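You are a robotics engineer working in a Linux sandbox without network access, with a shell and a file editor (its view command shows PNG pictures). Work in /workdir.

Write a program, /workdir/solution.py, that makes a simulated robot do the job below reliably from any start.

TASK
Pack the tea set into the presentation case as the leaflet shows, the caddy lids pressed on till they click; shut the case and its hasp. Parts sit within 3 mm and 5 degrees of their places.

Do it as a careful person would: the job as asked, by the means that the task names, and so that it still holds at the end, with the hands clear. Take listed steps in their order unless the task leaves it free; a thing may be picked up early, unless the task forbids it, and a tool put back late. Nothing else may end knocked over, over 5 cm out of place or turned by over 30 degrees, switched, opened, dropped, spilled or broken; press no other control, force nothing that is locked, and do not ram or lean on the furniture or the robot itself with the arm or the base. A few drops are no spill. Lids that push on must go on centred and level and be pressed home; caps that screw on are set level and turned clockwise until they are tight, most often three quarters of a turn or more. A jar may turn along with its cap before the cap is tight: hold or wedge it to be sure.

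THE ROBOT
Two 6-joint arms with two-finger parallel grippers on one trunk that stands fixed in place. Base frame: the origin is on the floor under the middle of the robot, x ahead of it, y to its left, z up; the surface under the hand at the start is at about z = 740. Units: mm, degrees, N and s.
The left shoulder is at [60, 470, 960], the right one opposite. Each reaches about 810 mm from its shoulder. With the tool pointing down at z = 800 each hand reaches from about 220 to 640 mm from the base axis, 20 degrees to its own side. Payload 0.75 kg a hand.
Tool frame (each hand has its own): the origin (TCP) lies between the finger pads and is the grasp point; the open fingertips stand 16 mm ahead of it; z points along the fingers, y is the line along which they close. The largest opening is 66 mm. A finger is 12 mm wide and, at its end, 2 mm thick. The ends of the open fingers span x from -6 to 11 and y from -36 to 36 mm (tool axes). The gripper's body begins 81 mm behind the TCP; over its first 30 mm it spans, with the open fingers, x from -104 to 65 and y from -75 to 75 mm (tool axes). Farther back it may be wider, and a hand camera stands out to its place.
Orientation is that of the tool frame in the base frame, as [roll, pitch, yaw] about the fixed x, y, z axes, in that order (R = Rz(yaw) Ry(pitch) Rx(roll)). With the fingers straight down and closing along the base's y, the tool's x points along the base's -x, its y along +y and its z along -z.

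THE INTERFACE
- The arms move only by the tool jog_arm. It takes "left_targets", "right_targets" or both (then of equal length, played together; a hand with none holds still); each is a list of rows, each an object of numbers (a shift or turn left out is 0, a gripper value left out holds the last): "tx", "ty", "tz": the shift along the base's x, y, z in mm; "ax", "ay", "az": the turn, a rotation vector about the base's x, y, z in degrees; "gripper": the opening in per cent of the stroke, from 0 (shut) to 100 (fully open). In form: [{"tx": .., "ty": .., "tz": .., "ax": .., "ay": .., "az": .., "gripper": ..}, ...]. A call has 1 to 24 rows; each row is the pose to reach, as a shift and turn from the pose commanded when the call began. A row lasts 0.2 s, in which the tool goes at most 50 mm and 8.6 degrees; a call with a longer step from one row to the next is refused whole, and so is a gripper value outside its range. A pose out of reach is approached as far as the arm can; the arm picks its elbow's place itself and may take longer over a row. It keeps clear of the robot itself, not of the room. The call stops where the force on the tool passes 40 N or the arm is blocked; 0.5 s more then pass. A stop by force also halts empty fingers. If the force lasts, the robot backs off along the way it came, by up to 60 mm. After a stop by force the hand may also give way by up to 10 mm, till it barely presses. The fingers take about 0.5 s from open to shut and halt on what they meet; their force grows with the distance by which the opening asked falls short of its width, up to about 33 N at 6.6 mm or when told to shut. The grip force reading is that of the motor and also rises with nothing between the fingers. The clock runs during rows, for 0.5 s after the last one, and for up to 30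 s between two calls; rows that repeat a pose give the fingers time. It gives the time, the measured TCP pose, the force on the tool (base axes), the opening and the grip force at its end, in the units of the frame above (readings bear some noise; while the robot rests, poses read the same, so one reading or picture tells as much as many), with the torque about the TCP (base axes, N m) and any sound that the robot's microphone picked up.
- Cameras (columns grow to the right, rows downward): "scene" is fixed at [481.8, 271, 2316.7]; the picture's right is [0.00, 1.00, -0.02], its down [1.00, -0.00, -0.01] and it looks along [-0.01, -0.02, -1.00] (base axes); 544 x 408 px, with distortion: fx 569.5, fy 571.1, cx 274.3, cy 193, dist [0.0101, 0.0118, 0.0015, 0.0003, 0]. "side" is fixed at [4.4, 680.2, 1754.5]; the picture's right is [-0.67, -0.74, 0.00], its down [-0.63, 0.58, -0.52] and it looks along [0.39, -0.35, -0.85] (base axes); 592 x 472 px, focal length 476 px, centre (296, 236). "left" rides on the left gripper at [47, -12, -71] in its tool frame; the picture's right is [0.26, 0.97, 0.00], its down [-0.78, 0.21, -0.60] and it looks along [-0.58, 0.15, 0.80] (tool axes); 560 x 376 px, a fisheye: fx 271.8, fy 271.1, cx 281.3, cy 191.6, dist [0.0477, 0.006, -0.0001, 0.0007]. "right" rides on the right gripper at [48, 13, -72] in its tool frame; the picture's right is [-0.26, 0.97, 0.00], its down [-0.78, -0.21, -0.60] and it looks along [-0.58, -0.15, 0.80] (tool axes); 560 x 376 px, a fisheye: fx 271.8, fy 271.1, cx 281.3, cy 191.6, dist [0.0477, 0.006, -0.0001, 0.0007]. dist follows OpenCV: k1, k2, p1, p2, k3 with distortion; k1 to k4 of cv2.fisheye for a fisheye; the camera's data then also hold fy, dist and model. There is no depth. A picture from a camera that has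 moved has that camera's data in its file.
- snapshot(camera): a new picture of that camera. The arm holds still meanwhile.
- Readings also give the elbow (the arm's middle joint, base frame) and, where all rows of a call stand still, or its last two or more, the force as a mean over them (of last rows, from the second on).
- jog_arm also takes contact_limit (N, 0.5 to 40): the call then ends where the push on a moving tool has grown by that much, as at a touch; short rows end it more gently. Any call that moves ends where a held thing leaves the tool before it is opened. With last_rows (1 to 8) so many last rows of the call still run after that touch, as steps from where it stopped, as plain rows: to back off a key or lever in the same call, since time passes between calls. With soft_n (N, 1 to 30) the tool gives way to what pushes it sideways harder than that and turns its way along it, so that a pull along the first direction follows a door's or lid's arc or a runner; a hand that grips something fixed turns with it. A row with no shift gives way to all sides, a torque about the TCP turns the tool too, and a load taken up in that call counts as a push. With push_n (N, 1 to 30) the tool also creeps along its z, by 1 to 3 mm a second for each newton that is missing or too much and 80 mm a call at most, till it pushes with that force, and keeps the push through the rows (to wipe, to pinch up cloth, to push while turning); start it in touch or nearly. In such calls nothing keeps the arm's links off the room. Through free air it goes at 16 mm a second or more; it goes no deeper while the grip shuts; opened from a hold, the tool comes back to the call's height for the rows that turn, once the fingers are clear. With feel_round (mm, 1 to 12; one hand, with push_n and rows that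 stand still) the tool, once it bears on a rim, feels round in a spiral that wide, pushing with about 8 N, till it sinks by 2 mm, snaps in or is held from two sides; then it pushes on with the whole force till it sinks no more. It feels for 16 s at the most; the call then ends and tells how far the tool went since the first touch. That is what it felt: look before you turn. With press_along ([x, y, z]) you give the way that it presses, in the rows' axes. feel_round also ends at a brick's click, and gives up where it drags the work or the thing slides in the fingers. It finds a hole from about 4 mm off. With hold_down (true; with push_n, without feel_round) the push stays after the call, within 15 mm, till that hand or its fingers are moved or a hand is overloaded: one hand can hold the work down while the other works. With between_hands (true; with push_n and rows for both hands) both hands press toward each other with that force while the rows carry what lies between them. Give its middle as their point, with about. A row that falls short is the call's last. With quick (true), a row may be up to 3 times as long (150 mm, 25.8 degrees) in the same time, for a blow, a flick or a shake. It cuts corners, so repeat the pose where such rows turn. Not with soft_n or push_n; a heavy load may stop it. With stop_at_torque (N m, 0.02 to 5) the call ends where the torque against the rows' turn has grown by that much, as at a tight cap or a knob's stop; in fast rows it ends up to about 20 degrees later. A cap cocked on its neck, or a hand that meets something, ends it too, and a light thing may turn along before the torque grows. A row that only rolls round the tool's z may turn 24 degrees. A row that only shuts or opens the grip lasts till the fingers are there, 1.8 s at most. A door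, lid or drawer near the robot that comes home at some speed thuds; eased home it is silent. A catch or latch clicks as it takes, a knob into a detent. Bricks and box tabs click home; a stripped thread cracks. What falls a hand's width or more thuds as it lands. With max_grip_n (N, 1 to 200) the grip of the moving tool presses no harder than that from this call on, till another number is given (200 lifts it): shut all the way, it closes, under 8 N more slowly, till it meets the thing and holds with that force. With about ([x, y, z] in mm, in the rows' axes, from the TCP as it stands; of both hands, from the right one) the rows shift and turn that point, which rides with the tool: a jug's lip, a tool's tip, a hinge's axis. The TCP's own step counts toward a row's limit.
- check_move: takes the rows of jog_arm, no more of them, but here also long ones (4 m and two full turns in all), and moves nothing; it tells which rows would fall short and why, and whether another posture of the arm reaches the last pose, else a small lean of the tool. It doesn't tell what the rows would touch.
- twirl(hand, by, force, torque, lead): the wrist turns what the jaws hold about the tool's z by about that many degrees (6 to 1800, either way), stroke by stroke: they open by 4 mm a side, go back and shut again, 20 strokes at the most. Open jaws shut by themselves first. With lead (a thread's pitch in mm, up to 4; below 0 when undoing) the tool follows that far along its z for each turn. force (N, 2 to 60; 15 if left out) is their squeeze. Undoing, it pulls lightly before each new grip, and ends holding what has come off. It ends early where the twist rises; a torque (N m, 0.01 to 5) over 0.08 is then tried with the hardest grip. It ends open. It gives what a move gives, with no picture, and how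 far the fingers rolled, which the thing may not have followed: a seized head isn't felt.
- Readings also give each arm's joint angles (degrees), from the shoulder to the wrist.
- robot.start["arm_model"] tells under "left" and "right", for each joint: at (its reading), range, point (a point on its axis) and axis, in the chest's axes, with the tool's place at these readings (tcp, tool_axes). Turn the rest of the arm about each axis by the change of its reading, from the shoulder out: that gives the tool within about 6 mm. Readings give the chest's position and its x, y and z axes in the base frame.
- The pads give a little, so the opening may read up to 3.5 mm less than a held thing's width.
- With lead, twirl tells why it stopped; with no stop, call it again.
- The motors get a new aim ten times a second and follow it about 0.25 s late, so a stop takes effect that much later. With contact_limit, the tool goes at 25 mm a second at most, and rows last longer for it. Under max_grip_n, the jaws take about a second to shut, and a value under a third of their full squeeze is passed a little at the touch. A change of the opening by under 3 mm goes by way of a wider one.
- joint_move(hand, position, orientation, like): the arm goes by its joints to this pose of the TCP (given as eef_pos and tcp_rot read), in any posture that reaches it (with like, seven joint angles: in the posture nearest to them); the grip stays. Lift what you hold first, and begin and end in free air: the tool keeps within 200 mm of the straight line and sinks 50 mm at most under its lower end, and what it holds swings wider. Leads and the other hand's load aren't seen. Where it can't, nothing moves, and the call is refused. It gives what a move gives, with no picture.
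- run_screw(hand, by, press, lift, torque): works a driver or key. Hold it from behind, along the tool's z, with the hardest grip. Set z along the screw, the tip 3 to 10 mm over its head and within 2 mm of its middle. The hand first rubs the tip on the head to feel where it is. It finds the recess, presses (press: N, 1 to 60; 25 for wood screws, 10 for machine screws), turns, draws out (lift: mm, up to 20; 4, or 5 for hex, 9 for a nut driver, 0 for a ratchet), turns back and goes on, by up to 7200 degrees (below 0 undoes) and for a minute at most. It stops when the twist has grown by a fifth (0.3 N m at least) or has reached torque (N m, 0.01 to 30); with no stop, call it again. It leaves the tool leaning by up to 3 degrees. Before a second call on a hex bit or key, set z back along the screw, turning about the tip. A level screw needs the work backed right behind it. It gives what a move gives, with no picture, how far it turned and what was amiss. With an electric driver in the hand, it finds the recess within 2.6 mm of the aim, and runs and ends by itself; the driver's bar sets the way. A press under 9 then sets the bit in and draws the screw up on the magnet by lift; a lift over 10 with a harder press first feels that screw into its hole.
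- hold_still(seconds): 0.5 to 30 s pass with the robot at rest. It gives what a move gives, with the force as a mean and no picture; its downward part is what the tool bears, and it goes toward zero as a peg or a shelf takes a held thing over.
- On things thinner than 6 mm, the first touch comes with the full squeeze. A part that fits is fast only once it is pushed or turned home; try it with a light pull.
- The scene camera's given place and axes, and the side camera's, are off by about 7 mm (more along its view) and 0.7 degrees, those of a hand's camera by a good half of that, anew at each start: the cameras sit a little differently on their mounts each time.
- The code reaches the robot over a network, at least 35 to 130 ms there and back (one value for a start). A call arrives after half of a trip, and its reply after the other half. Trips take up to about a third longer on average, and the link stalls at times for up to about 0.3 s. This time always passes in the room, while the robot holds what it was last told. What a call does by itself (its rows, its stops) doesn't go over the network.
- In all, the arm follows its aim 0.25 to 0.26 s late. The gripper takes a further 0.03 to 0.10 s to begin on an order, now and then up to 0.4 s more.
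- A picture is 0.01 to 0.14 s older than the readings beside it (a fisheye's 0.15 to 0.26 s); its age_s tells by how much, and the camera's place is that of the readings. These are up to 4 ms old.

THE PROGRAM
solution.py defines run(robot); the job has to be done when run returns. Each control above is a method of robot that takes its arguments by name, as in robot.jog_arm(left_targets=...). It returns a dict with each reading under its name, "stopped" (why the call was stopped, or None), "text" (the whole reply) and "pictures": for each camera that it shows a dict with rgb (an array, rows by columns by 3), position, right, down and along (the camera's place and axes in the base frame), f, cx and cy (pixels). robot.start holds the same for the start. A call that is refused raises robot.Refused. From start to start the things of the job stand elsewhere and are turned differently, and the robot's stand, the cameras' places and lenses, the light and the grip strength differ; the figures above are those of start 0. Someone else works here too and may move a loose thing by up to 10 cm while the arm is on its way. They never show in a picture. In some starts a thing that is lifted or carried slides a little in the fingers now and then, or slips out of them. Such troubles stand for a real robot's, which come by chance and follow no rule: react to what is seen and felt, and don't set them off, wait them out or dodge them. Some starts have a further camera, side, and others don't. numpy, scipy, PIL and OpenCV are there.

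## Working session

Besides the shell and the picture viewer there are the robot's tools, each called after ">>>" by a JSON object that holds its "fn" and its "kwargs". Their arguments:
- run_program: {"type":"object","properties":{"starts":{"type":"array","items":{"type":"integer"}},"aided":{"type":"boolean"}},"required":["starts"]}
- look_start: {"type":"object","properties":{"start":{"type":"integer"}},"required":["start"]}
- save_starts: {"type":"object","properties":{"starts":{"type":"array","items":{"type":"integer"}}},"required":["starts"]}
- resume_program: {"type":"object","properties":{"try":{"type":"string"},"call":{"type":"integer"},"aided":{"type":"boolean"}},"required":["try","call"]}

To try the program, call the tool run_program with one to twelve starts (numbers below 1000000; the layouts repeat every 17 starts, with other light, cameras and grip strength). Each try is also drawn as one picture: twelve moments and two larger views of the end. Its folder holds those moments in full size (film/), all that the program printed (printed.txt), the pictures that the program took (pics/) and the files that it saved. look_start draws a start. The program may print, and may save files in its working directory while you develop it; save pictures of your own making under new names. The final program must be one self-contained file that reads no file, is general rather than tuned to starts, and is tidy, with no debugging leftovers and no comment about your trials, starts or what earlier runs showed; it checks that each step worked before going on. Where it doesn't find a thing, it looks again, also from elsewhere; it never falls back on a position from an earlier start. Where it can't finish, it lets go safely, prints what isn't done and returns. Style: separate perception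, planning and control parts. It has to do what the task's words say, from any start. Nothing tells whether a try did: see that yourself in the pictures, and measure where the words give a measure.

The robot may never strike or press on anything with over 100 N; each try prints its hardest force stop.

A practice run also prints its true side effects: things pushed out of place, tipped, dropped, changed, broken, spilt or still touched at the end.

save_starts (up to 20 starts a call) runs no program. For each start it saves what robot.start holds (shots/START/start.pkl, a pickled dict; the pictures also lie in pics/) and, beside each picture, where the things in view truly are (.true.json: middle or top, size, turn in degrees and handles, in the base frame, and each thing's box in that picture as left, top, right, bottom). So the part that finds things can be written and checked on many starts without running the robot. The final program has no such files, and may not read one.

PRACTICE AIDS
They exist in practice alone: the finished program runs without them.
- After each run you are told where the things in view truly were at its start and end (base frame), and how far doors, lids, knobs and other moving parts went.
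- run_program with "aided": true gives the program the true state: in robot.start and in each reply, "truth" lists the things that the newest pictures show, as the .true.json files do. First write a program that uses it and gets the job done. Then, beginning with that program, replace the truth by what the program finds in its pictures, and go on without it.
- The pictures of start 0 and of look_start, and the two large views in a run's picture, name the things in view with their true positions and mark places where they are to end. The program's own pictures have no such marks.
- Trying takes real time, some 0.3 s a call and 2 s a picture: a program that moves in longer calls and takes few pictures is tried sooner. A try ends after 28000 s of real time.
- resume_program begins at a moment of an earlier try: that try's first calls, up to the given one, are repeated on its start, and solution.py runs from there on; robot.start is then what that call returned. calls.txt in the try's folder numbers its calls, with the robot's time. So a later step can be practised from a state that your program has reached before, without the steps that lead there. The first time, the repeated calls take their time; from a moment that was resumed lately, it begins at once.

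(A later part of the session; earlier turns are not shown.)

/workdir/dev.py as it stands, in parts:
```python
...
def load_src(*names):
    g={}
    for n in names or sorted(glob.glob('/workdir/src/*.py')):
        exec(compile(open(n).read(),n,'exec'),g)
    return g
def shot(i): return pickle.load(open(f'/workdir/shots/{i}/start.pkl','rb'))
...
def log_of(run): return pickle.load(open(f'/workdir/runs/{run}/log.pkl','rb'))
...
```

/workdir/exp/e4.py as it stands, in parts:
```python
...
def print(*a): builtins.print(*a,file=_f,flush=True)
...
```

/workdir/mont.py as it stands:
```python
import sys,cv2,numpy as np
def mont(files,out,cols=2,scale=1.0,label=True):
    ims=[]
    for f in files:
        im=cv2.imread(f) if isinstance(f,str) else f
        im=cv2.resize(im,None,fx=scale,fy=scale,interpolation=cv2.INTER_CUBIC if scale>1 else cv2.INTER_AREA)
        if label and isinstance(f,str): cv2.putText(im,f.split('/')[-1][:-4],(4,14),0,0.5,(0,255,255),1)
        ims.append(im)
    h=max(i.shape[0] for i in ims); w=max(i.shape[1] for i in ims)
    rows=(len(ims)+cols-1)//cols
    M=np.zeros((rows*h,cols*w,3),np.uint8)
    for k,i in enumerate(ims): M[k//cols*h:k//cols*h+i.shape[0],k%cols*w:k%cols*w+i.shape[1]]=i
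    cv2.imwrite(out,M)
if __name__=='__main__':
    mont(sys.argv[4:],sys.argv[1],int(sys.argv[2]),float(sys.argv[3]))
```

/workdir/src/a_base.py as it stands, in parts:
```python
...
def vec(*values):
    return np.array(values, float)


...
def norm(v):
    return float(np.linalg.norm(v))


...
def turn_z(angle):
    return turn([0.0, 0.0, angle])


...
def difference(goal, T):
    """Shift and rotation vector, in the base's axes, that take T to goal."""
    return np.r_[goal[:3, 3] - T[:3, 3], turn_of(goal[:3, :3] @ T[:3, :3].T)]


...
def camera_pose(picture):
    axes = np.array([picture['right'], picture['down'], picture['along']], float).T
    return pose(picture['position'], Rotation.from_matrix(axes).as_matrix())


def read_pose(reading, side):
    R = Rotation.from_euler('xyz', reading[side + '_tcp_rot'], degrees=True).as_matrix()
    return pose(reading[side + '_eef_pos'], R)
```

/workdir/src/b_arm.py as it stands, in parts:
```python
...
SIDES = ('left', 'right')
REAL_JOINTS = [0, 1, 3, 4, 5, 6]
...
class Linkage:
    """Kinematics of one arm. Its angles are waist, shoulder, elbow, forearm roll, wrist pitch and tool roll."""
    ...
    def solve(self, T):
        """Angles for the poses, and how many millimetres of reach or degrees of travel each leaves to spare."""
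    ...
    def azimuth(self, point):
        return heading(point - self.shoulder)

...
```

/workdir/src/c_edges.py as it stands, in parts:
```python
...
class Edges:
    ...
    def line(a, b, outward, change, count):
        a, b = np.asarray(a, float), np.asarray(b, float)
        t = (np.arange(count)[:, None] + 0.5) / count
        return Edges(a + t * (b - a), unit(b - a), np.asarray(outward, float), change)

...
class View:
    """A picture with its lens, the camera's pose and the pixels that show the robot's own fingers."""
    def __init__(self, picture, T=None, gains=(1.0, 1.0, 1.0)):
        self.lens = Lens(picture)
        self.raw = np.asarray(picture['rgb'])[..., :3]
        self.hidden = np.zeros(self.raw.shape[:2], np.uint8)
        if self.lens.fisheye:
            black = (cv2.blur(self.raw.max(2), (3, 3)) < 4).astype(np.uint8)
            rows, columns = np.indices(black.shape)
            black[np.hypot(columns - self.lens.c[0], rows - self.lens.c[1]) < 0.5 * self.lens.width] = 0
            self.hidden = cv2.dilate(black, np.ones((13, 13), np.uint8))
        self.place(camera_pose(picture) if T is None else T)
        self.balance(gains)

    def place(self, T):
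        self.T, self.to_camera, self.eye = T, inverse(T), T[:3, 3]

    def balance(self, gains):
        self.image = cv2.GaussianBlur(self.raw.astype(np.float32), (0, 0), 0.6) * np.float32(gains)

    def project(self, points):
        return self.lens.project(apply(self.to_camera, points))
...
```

```bash
cd /workdir; cat > exp/joint1.py <<'E'
from dev import *
g=load_src(); globals().update(g)
import sys
for run in sys.argv[1:]:
    L=log_of(run); K=Linkage(L[0],'left'); M=[l for l in L if l['kind']=='move' and l['side']=='left']
    T0=M[1]['cmd']; az=K.azimuth(T0[:3,3]); Rz=turn_z(-az); f=lambda d:np.r_[Rz@d[:3],Rz@d[3:]]
    print(run,K.solve(T0)[0])
    for l in M[1:46:1]:
        print(l['time_s'],np.round(f(difference(l['cmd'],T0))[:3],1),np.round(f(difference(read_pose(l,'left'),l['cmd'])),1),np.round(Rz@l['left_force']),np.array(l['left_joint angles'])[REAL_JOINTS])
E
./py exp/joint1.py 007_start14 | tr -s ' '
```

```text
007_start14 [-18.85 20.1 93.81 -0. 66.09 0. ]
5.3 [0. 0. 0.] [-0.5 -0.1 4.3 -0.8 -0.3 0.3] [2. 0. 3.] [18.5 19.5 93.9 0.8 66.4 -0.5]
6.1 [0. 0. 0.] [-0.5 -0.1 4.1 -0.8 -0.3 0.3] [ 1. -1. 3.] [18.5 19.5 93.9 0.8 66.4 -0.5]
7.0 [0. 0. 0.] [-0.6 -0.1 3.9 -0.8 -0.3 0.3] [1. 0. 3.] [18.5 19.5 93.9 0.8 66.4 -0.5]
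7.8 [0. 0. 0.] [-0.8 -0.1 3.7 -0.8 -0.3 0.3] [-0. -1. 4.] [18.5 19.5 93.9 0.9 66.3 -0.5]
8.6 [-2. 2.1 -2.5] [ 0.7 -2.3 5.4 -1. -0.7 0.2] [ 0. -1. 1.] [18.5 19.6 94. 0.9 66.4 -0.6]
9.5 [-4.1 4.3 -4.9] [ 0.3 -2.6 5.6 -1.2 -0.6 -0.2] [1. 0. 1.] [18.3 19.8 94.1 0.8 66.8 -1.2]
10.3 [-6.2 6.4 -7.3] [-0.2 -3.1 5.4 -0.8 -0.5 -0.3] [ 1. -1. 2.] [18.3 19.9 94.5 0.3 66.9 -1.3]
11.2 [-8.3 8.5 -9.7] [-1.2 -2.4 5.2 -1. -0.2 0.2] [-4. -0. 1.] [17.9 20.2 94.7 0.3 67.4 -1.3]
12.0 [-10.4 10.6 -12. ] [ 0.3 -1.8 6. -1.1 -0.6 0.3] [-1. -0. 2.] [17.5 20.3 94.8 0.3 67.4 -1.7]
12.8 [-12.6 12.7 -14.3] [-0.6 -1.9 6.1 -0.9 -0.5 0.1] [ 0. -0. 2.] [17.5 20.4 95.2 -0.2 67.6 -1.7]
13.6 [-14.8 14.7 -16.6] [-1.1 -2.1 5.1 -1.1 -0.3 0.1] [-1. -0. 2.] [17.2 20.7 95.4 -0.2 67.8 -2.1]
14.5 [-17. 16.8 -18.9] [ 0.5 -2.1 6.8 -0.9 -0.7 0. ] [ 1. -1. 2.] [17.1 20.7 95.4 -0.6 67.9 -2.2]
15.3 [-19.2 18.8 -21.1] [ 0.4 -2.9 7.1 -1. -0.7 0. ] [-0. -1. 3.] [16.9 20.9 95.6 -0.6 68.2 -2.5]
16.1 [-21.4 20.9 -23.3] [ 0.1 -2.1 7. -1.3 -0.7 0.1] [1. 0. 2.] [16.5 21.1 95.8 -0.7 68.5 -2.8]
17.0 [-19.2 18.8 -21.1] [-2.5 0.9 4.3 -0.8 0.2 0.1] [-7. 0. 0.] [16.5 21.2 95.8 -1. 68.6 -2.6]
17.8 [-17. 16.8 -18.9] [-4.1 1.9 2.4 -0.8 0.7 0. ] [-3. 0. 1.] [16.6 21.2 95.7 -0.8 68.6 -2.6]
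18.6 [-14.8 14.7 -16.6] [-4.6 2.2 0.6 -0.9 0.9 -0. ] [-3. 0. -1.] [16.7 21.2 95.5 -0.5 68.4 -2.6]
19.6 [-12.6 12.7 -14.3] [-5.5 2.7 -0.5 -1.1 1.3 0. ] [-3. 0. -1.] [16.8 21.2 95.4 -0.2 68.4 -2.6]
20.5 [-10.4 10.6 -12. ] [-6.1 2.2 -2.1 -0.8 1.5 -0. ] [-3. 0. -2.] [17.2 21.2 95.2 -0.2 68.1 -2.1]
21.4 [-8.3 8.5 -9.7] [-6.5 1.9 -4.2 -0.9 1.7 0. ] [-1. 1. -3.] [17.4 21.2 95.1 0.1 67.9 -1.8]
22.2 [-6.2 6.4 -7.3] [-7.8 2.1 -5.8 -1. 2. 0.1] [ 2. 1. -3.] [17.5 21.1 95. 0.5 67.7 -1.8]
23.0 [-4.1 4.3 -4.9] [-7.6 2.1 -6.9 -0.9 2.1 0.1] [ 2. 0. -4.] [17.8 21. 94.9 0.5 67.5 -1.3]
23.9 [-2. 2.1 -2.5] [-7.1 1.3 -6.5 -0.8 2.1 0.2] [ 2. 0. -4.] [18.1 20.9 94.5 0.6 67.4 -0.9]
24.7 [0. 0. 0.] [-7.2 1.6 -6.8 -0.8 2.1 0.3] [ 2. 0. -3.] [18.3 20.7 94.3 0.9 67.2 -0.8]
25.5 [ 2. -2.2 2.5] [-6.5 2. -7. -0.9 2.2 0.3] [ 3. 1. -4.] [18.3 20.6 94. 1.2 67.1 -0.7]
26.4 [ 4. -4.3 5. ] [-6.2 2.2 -8.3 -0.7 2. 0.3] [ 2. 1. -4.] [18.6 20.4 93.9 1.2 66.5 -0.3]
27.2 [ 6. -6.5 7.5] [-5.7 2.2 -8.8 -0.8 2. 0.3] [ 2. -1. -5.] [18.8 20.4 93.6 1.6 66.3 -0.2]
28.0 [ 7.9 -8.7 10.1] [-5.3 0.3 -9. -0.8 2. -0. ] [ 3. -1. -3.] [19.2 20.2 93.3 1.8 66.1 -0.1]
28.9 [ 9.8 -10.9 12.7] [-5.2 1.3 -9.8 -0.7 2.2 -0.1] [ 2. 1. -5.] [19.3 20.1 93.1 1.9 66. 0. ]
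29.8 [ 11.7 -13.1 15.3] [-4.3 1.2 -9.4 -0.8 2. 0.1] [ 5. 2. -3.] [19.5 20. 92.7 2.1 65.7 0.4]
30.6 [ 13.6 -15.3 17.9] [-4.6 1.8 -8.9 -0.8 2.1 0.1] [ 2. 1. -5.] [19.7 19.7 92.6 2.3 65.6 0.5]
31.6 [ 15.4 -17.6 20.6] [-4.9 1.2 -8.8 -0.8 2.1 0.1] [ 5. 1. -2.] [19.9 19.5 92.4 2.6 65.4 0.8]
32.4 [ 17.2 -19.8 23.3] [-5.3 2.1 -8.1 -0.8 1.9 0.1] [ 1. 1. -4.] [20. 19.1 92.3 2.7 65.1 0.9]
33.2 [ 19. -22.1 26. ] [-5.5 1.6 -8.4 -0.7 2.1 0. ] [ 2. 0. -4.] [20.3 19. 92.1 3. 65.1 1. ]
34.1 [ 17.2 -19.8 23.3] [-2.5 -0.2 -5.5 -0.9 1.2 -0. ] [ 2. -0. -4.] [20.3 18.9 92.1 2.8 64.8 1. ]
34.9 [ 15.4 -17.6 20.6] [-0.8 -1.4 -2.6 -0.8 0.6 -0. ] [ 6. -0. -1.] [20.3 18.9 92.1 2.5 64.9 1.1]
35.7 [ 13.6 -15.3 17.9] [ 0.4 -1.5 -0.3 -1. 0.1 -0. ] [ 6. 1. -0.] [20. 18.9 92.1 2.5 65. 0.7]
36.6 [ 11.7 -13.1 15.3] [ 0.7 -1.2 1.6 -0.8 -0. -0. ] [2. 0. 1.] [19.8 18.9 92.3 2.2 65.3 0.5]
37.4 [ 9.8 -10.9 12.7] [ 0.9 -1.8 3. -1.1 -0.2 -0. ] [ 3. -0. 2.] [19.6 18.9 92.5 2.2 65.4 0.2]
38.2 [ 7.9 -8.7 10.1] [ 1. -2.1 5.2 -0.8 -0.3 -0.1] [ 2. -1. 1.] [19.5 18.9 92.6 1.8 65.8 0.1]
39.1 [ 6. -6.5 7.5] [ 0.3 -1.6 5.4 -1. -0.4 -0.1] [ 2. -1. 1.] [19.2 18.9 93. 1.8 65.9 -0.3]
39.9 [ 4. -4.3 5. ] [-0.2 -1.2 5.9 -1.1 -0.5 -0.1] [ 1. -1. 2.] [18.9 18.9 93.4 1.7 66. -0.6]
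40.7 [ 2. -2.2 2.5] [ 0.1 -2. 5.7 -1. -0.4 -0.1] [-0. -0. 2.] [18.8 19.2 93.5 1.3 66.3 -0.6]
41.8 [0. 0. 0.] [-1.8 -0.7 4.1 -1. 0.1 -0.1] [0. 0. 1.] [18.5 19.5 93.8 1.1 66.8 -1. ]
42.6 [-2.9 -0.8 -3.9] [-0.3 -0.9 6.8 -0.7 -0.6 -0.1] [ 1. -0. 2.] [18.5 19.6 94. 1.4 66.9 -0.9]
```

```bash
cd /workdir; cat > exp/col1.py <<'E'
from dev import *
g=load_src(); globals().update(g)
from mont import mont
def chroma(rgb,s=1.0):
    f=cv2.GaussianBlur(rgb.astype(np.float32),(0,0),s)+4
    L=np.log(f); return np.dstack([L[...,0]-L[...,1],L[...,2]-L[...,1]]),f.max(2)
def mode(uv,br,c,r=0.16):
    p=uv[::3,::3][br[::3,::3]>45]; c=np.array(c,float)
    H,xe,ye=np.histogram2d(p[:,0],p[:,1],32,[[c[0]-r,c[0]+r],[c[1]-r,c[1]+r]]); H=cv2.GaussianBlur(H,(0,0),1.2)
    i,j=np.unravel_index(H.argmax(),H.shape); c=vec(xe[i]+r/32,ye[j]+r/32)
    for _ in range(4):
        w=np.exp(-.5*np.sum((p-c)**2,1)/0.025**2); c=(p*w[:,None]).sum(0)/w.sum()
    return c,w.mean()
for run in sorted(glob.glob('runs/005*')):
    L=log_of(run[5:]); out={}
    for l in L:
        if l['kind']=='snap':
            for n,p in l['pictures'].items():
                uv,br=chroma(p['rgb']); out.setdefault(n,[]).append(np.r_[mode(uv,br,(-.22,-.03))[0],mode(uv,br,(.2,-.35))[0]])
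    for n,o in out.items():
        o=np.array(o); print(run[5:],n,np.median(o,0),np.median(o[:,2:]-o[:,:2],0),'mad',np.round(np.median(abs(o-np.median(o,0)),0),3))
for i in range(17):
    s=shot(i); o=[]
    for n in('scene','left','right'):
        uv,br=chroma(s['pictures'][n]['rgb']); a=mode(uv,br,(-.22,-.03))[0]; b=mode(uv,br,(.2,-.35))[0]; o+=[a,b-a]
    print(i,*o)
E
./py exp/col1.py
```

```text
005_start0 scene [-0.18 -0.04  0.16 -0.29] [ 0.34 -0.25] mad [0. 0. 0. 0.]
005_start0 left [-0.15 -0.04  0.17 -0.29] [ 0.29 -0.26] mad [0.01 0.   0.   0.  ]
005_start0 right [-0.15 -0.05  0.18 -0.31] [ 0.34 -0.26] mad [0.   0.   0.01 0.01]
005_start16 scene [-0.15 -0.06  0.18 -0.32] [ 0.33 -0.27] mad [0. 0. 0. 0.]
005_start16 left [-0.12 -0.06  0.21 -0.3 ] [ 0.33 -0.24] mad [0. 0. 0. 0.]
005_start16 right [-0.12 -0.06  0.22 -0.32] [ 0.34 -0.26] mad [0.   0.   0.   0.01]
005_start4 scene [-0.12  0.06  0.09 -0.21] [ 0.21 -0.27] mad [0. 0. 0. 0.]
005_start4 left [-0.23  0.    0.11 -0.26] [ 0.34 -0.27] mad [0. 0. 0. 0.]
005_start4 right [-0.25  0.03  0.1  -0.25] [ 0.35 -0.28] mad [0.   0.   0.   0.01]
005_start5 scene [-0.16 -0.03  0.16 -0.26] [ 0.32 -0.22] mad [0. 0. 0. 0.]
005_start5 left [-0.15 -0.05  0.19 -0.32] [ 0.34 -0.26] mad [0. 0. 0. 0.]
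005_start5 right [-0.17 -0.02  0.17 -0.28] [ 0.34 -0.26] mad [0.   0.   0.   0.01]
005_start7 scene [-0.22  0.05  0.13 -0.21] [ 0.35 -0.26] mad [0. 0. 0. 0.]
005_start7 left [-0.2   0.02  0.14 -0.23] [ 0.34 -0.25] mad [0.   0.   0.   0.01]
005_start7 right [-0.26  0.05  0.08 -0.21] [ 0.34 -0.26] mad [0.   0.   0.   0.01]
005_start8 scene [-0.08  0.    0.15 -0.29] [ 0.23 -0.3 ] mad [0. 0. 0. 0.]
005_start8 left [-0.18 -0.05  0.15 -0.31] [ 0.33 -0.26] mad [0. 0. 0. 0.]
005_start8 right [-0.17 -0.06  0.18 -0.33] [ 0.35 -0.27] mad [0.   0.   0.01 0.  ]
0 [-0.18 -0.04] [ 0.35 -0.26] [-0.16 -0.04] [ 0.34 -0.28] [-0.16 -0.05] [ 0.34 -0.27]
1 [-0.19 -0.  ] [ 0.35 -0.27] [-0.2  -0.03] [ 0.34 -0.27] [-0.24  0.01] [ 0.35 -0.27]
2 [-0.2   0.01] [ 0.35 -0.25] [-0.2 -0. ] [ 0.34 -0.27] [-0.18  0.02] [ 0.34 -0.27]
3 [-0.2   0.02] [ 0.36 -0.27] [-0.22  0.02] [ 0.35 -0.29] [-0.17  0.04] [ 0.35 -0.28]
4 [-0.12  0.06] [ 0.22 -0.27] [-0.24  0.01] [ 0.35 -0.28] [-0.25  0.03] [ 0.36 -0.28]
5 [-0.06  0.  ] [ 0.23 -0.27] [-0.15 -0.05] [ 0.34 -0.29] [-0.18 -0.02] [ 0.34 -0.26]
6 [-0.09  0.1 ] [ 0.21 -0.35] [-0.2 -0. ] [ 0.34 -0.27] [-0.24  0.04] [ 0.34 -0.25]
7 [-0.22  0.05] [ 0.35 -0.26] [-0.2   0.02] [ 0.34 -0.26] [-0.26  0.05] [ 0.35 -0.26]
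8 [-0.08  0.  ] [ 0.23 -0.29] [-0.18 -0.05] [ 0.34 -0.27] [-0.17 -0.06] [ 0.35 -0.28]
9 [-0.06  0.09] [ 0.21 -0.36] [-0.22  0.02] [ 0.33 -0.26] [-0.23 -0.02] [ 0.36 -0.28]
10 [-0.09  0.13] [ 0.21 -0.36] [-0.2   0.03] [ 0.35 -0.55] [-0.28  0.06] [ 0.36 -0.27]
11 [-0.21  0.05] [ 0.36 -0.27] [-0.25  0.08] [ 0.35 -0.27] [-0.21  0.05] [ 0.36 -0.28]
12 [-0.07  0.05] [ 0.21 -0.35] [-0.2  -0.01] [ 0.35 -0.29] [-0.2 -0. ] [ 0.35 -0.28]
13 [-0.07  0.09] [ 0.2  -0.35] [-0.18  0.01] [ 0.34 -0.28] [-0.14 -0.02] [ 0.35 -0.27]
14 [-0.08  0.05] [ 0.22 -0.29] [-0.18 -0.  ] [ 0.33 -0.26] [-0.23  0.03] [ 0.35 -0.27]
15 [-0.22 -0.02] [ 0.35 -0.25] [-0.22 -0.02] [ 0.34 -0.26] [-0.23  0.02] [ 0.34 -0.26]
16 [-0.15 -0.06] [ 0.34 -0.26] [-0.12 -0.06] [ 0.33 -0.28] [-0.12 -0.06] [ 0.34 -0.26]
```

```bash
cd /workdir; cat > exp/col2.py <<'E'
from dev import *
g=load_src(); globals().update(g)
from mont import mont
def tint(image):
    L=np.log(cv2.GaussianBlur(image,(0,0),0.7)+3); return np.dstack([L[...,0]-L[...,1],L[...,2]-L[...,1]])
def gains_of(rgb):
    im=rgb.astype(np.float32); t=tint(im)[im.max(2)>45]
    H=cv2.GaussianBlur(np.histogram2d(t[:,0],t[:,1],200,[[-1,1],[-1,1]])[0],(0,0),1.5)
    def around(u,v): i,j=round(100+100*u),round(100+100*v); return H[i-18:i+19,j-18:j+19]
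    i,j=np.unravel_index(np.argmax(around(-.17,-.05)*around(.17,-.32)),(37,37))
    return np.exp(-vec(i-17.5,0,j-17.5)/100)
if __name__=='__main__':
    ims=[]
    for run,cam,k in(('005_start0','right',0),('005_start4','right',2),('005_start7','left',2),('005_start8','left',0),('005_start16','left',1),('005_start5','left',1)):
        L=log_of(run); G=gains_of(L[0]['pictures'][cam]['rgb']); p=[l for l in L if l['kind']=='snap' and cam in l['pictures']][k]['pictures'][cam]
        im=p['rgb'].astype(np.float32)*G.astype(np.float32); t=tint(im)
        c=np.dstack([128+t[...,1]*220,128-(t[...,0]+t[...,1])*110,128+t[...,0]*220])
        ims+=[np.clip(im[...,::-1],0,255).astype(np.uint8),np.clip(c,0,255).astype(np.uint8)]
    mont(ims,'v/a.png',4,0.9)
E
./py exp/col2.py
```

```text
(no output)
```

View /workdir/v/a.png

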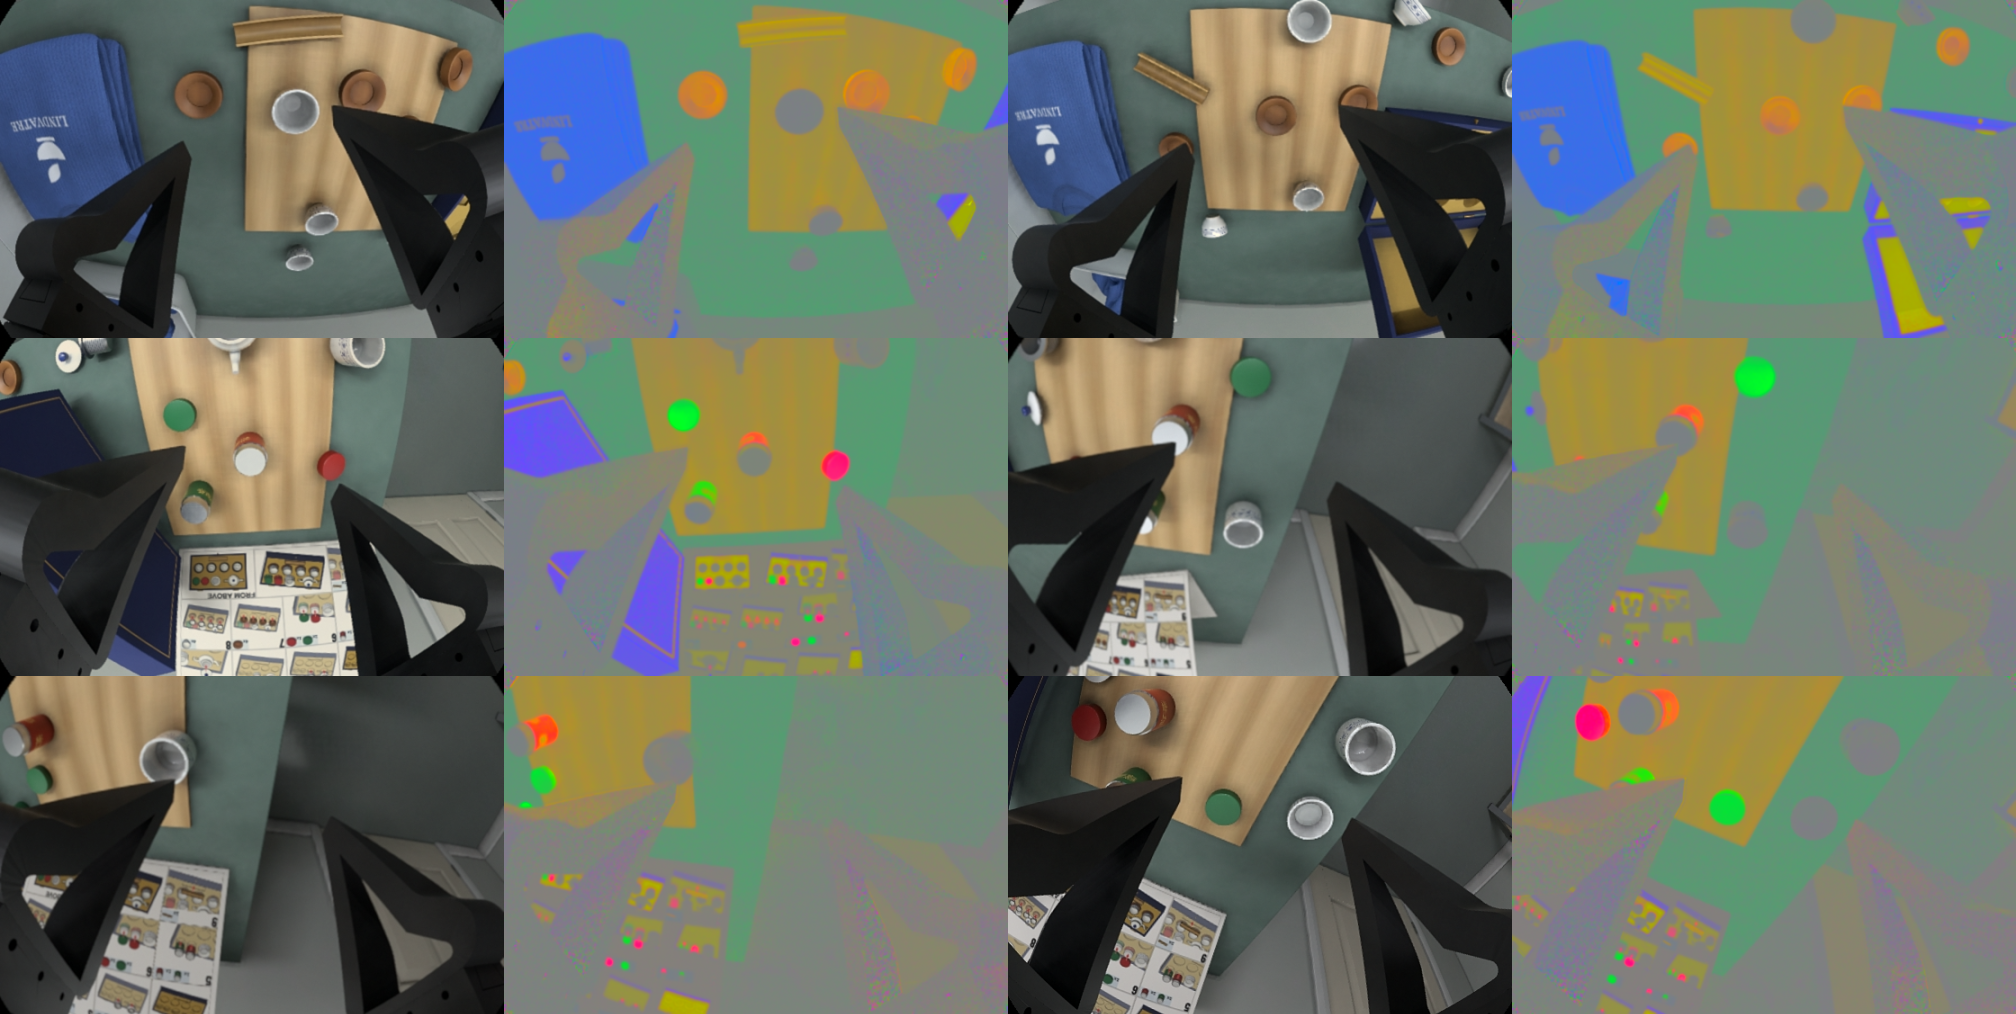

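```bash
cd /workdir; cat > exp/col3.py <<'E'
from dev import *
from col2 import *
# chroma statistics at the true places of things, in close-ups
acc={}
for run in sorted(glob.glob('runs/005*')):
    L=log_of(run[5:]); G={c:gains_of(L[0]['pictures'][c]['rgb']) for c in SIDES}
    for l in L:
        if l['kind']=='snap' and l['side'] in l['pictures']:
            p=l['pictures'][l['side']]; im=p['rgb'].astype(np.float32)*G[l['side']].astype(np.float32); t=tint(im)
            acc.setdefault('all',[]).append(np.c_[t.reshape(-1,2),im.max(2).ravel()][::3])
A=np.concatenate(acc['all']); ims=[]
for lo,hi in((25,60),(60,120),(120,300)):
    a=A[(A[:,2]>lo)&(A[:,2]<=hi)]
    H=np.histogram2d(a[:,1],a[:,0],(260,260),[[-1.5,1.1],[-1.1,1.5]])[0]
    im=cv2.applyColorMap(np.clip(np.log1p(H)*26,0,255).astype(np.uint8),cv2.COLORMAP_TURBO); im=cv2.resize(im,None,fx=2.5,fy=2.5,interpolation=0)
    for k in np.arange(-1.4,1.5,.2):
        x=int((k+1.1)*250); y=int((k+1.5)*250); cv2.line(im,(x,0),(x,650),(110,110,110),1); cv2.line(im,(0,y),(650,y),(110,110,110),1)
        cv2.putText(im,'%.1f'%k,(x+1,12),0,.4,(255,255,255)); cv2.putText(im,'%.1f'%k,(1,y-2),0,.4,(255,255,255))
    ims.append(im)
mont(ims,'v/a.png',3,1)
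E
./py exp/col3.py
```

```text
(no output)
```

View /workdir/v/a.png

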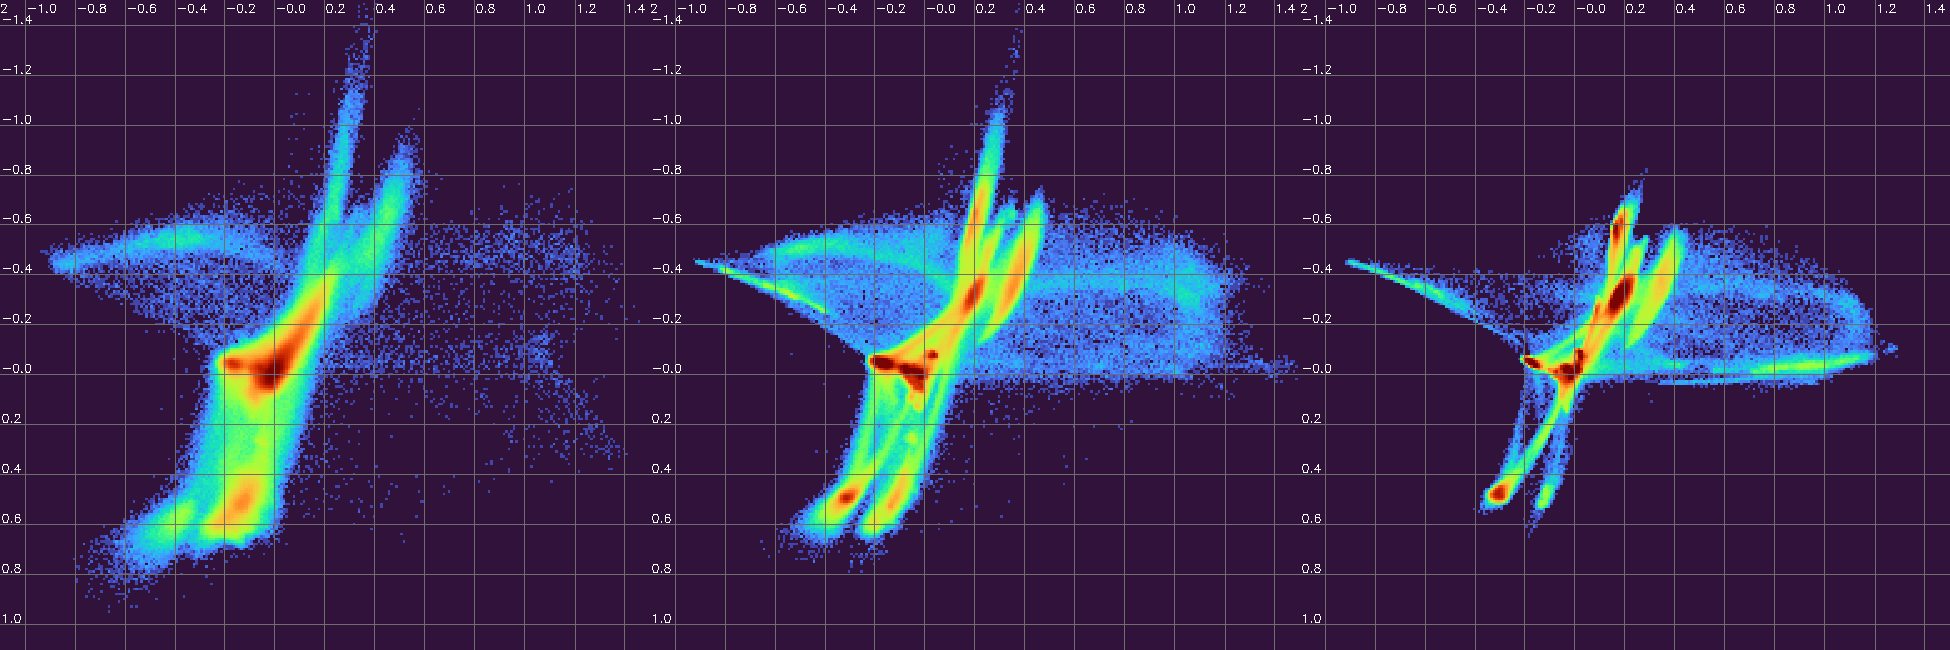

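```bash
cd /workdir; cat > src/c_colour.py <<'E'

# ======================================================================
# Perception: materials, told apart by their tint (log of red and of blue over green)
# ======================================================================

DARK, TABLE, GREY, BOARD, LINING, BAMBOO, BROWN, RED, RUST, GREEN, OLIVE, NAVY, CLOTH = range(13)

TINT_STREAKS = [
    (TABLE, (-0.22, -0.06), (-0.14, -0.04)), (GREY, (-0.04, 0.0), (0.04, -0.10)),
    (GREY, (-0.03, 0.0), (-0.03, 0.14)), (BOARD, (0.13, -0.25), (0.215, -0.37)),
    (LINING, (0.16, -0.52), (0.36, -1.30)), (BAMBOO, (0.24, -0.46), (0.37, -0.70)),
    (BROWN, (0.26, -0.16), (0.42, -0.52)), (BROWN, (0.42, -0.52), (0.54, -0.90)),
    (RED, (0.50, -0.02), (1.40, -0.08)), (RUST, (0.65, -0.38), (1.20, -0.42)),
    (GREEN, (-0.38, -0.24), (-0.95, -0.47)), (OLIVE, (-0.12, -0.52), (-0.60, -0.54)),
    (NAVY, (-0.07, 0.33), (-0.22, 0.65)), (CLOTH, (-0.27, 0.44), (-0.55, 0.70))]
TINT_STEP, TINT_SPAN = 0.01, 1.6


def material_table():
    axis = np.arange(-TINT_SPAN, TINT_SPAN, TINT_STEP) + TINT_STEP / 2
    tints = np.stack(np.meshgrid(axis, axis, indexing='ij'), -1)
    distances = []
    for _, a, b in TINT_STREAKS:
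        a, b = vec(*a), vec(*b)
        along = np.clip((tints - a) @ (b - a) / norm(b - a) ** 2, 0, 1)
        distances.append(np.linalg.norm(tints - a - along[..., None] * (b - a), axis=-1))
    return np.array([streak[0] for streak in TINT_STREAKS], np.uint8)[np.argmin(distances, 0)]


MATERIAL_OF_TINT = material_table()


def tint_cells(image):
    level = np.log(cv2.GaussianBlur(image, (0, 0), 0.5) + 3)
    cells = (level[..., [0, 2]] - level[..., [1]] + TINT_SPAN) / TINT_STEP
    return np.clip(cells, 0, len(MATERIAL_OF_TINT) - 1).astype(int)


def materials(image):
    cells = tint_cells(image)
    return np.where(image.max(2) < 16, DARK, MATERIAL_OF_TINT[cells[..., 0], cells[..., 1]]).astype(np.uint8)


def among(labels, kinds):
    table = np.zeros(256, bool)
    table[list(kinds)] = True
    return table[labels]


def white_balance(picture):
    """Gains that give the table top and the wooden boards their known tints."""
    image = np.asarray(picture['rgb'])[..., :3].astype(np.float32)
    cells = tint_cells(image)[image.max(2) > 45]
    counts = np.zeros(MATERIAL_OF_TINT.shape)
    np.add.at(counts, (cells[:, 0], cells[:, 1]), 1)
    counts = cv2.GaussianBlur(counts, (0, 0), 1.5)
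    span = 18

    def around(tint):
        i, j = (round((t + TINT_SPAN) / TINT_STEP) for t in tint)
        return counts[i - span:i + span + 1, j - span:j + span + 1]

    both = around((-0.17, -0.05)) * (around((0.17, -0.32)) + 0.1 * around((0.18, -0.6)))
    i, j = np.unravel_index(both.argmax(), both.shape)
    return np.exp(-vec(i - span + 0.5, 0, j - span + 0.5) * TINT_STEP)
E
git mv 2>/dev/null; mv src/c_edges.py src/d_edges.py
./py - <<'E'
import re
s=open('/workdir/src/d_edges.py').read()
s=s.replace('''        self.place(camera_pose(picture) if T is None else T)
        self.balance(gains)
''','''        self.place(camera_pose(picture) if T is None else T)
        self.image = cv2.GaussianBlur(self.raw.astype(np.float32), (0, 0), 0.6) * np.float32(gains)
        self.labels = materials(self.image)
''')
s=s.replace('''    def balance(self, gains):
        self.image = cv2.GaussianBlur(self.raw.astype(np.float32), (0, 0), 0.6) * np.float32(gains)

''','')
open('/workdir/src/d_edges.py','w').write(s)
E
cat >> dev.py <<'E'
PAL=np.array([[0,0,0],[70,100,60],[200,200,200],[120,170,220],[0,220,255],[0,120,140],[30,70,160],[60,0,255],[0,90,255],[0,255,0],[0,150,90],[160,30,30],[255,150,60]],np.uint8)
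E
cat > /tmp/a.py <<'E'
from dev import *
g=load_src(); globals().update(g)
from mont import mont
ims=[]
for run,cam,k in(('005_start0','right',0),('005_start4','right',2),('005_start7','left',2),('005_start8','left',0),('005_start4','scene',0),('005_start16','scene',0),('005_start7','scene',0),('005_start8','scene',0),('004_start14','scene',0),('004_start10','left',1),('004_start9','right',1),('004_start3','scene',0)):
    L=log_of(run); G=white_balance(L[0]['pictures'][cam]); p=[l for l in L if l['kind']=='snap' and cam in l['pictures']][k]['pictures'][cam]
    v=View(p,None,G); ims.append(PAL[v.labels])
mont(ims,'v/a.png',4,0.9)
E
./py /tmp/a.py
```

```text
(no output)
```

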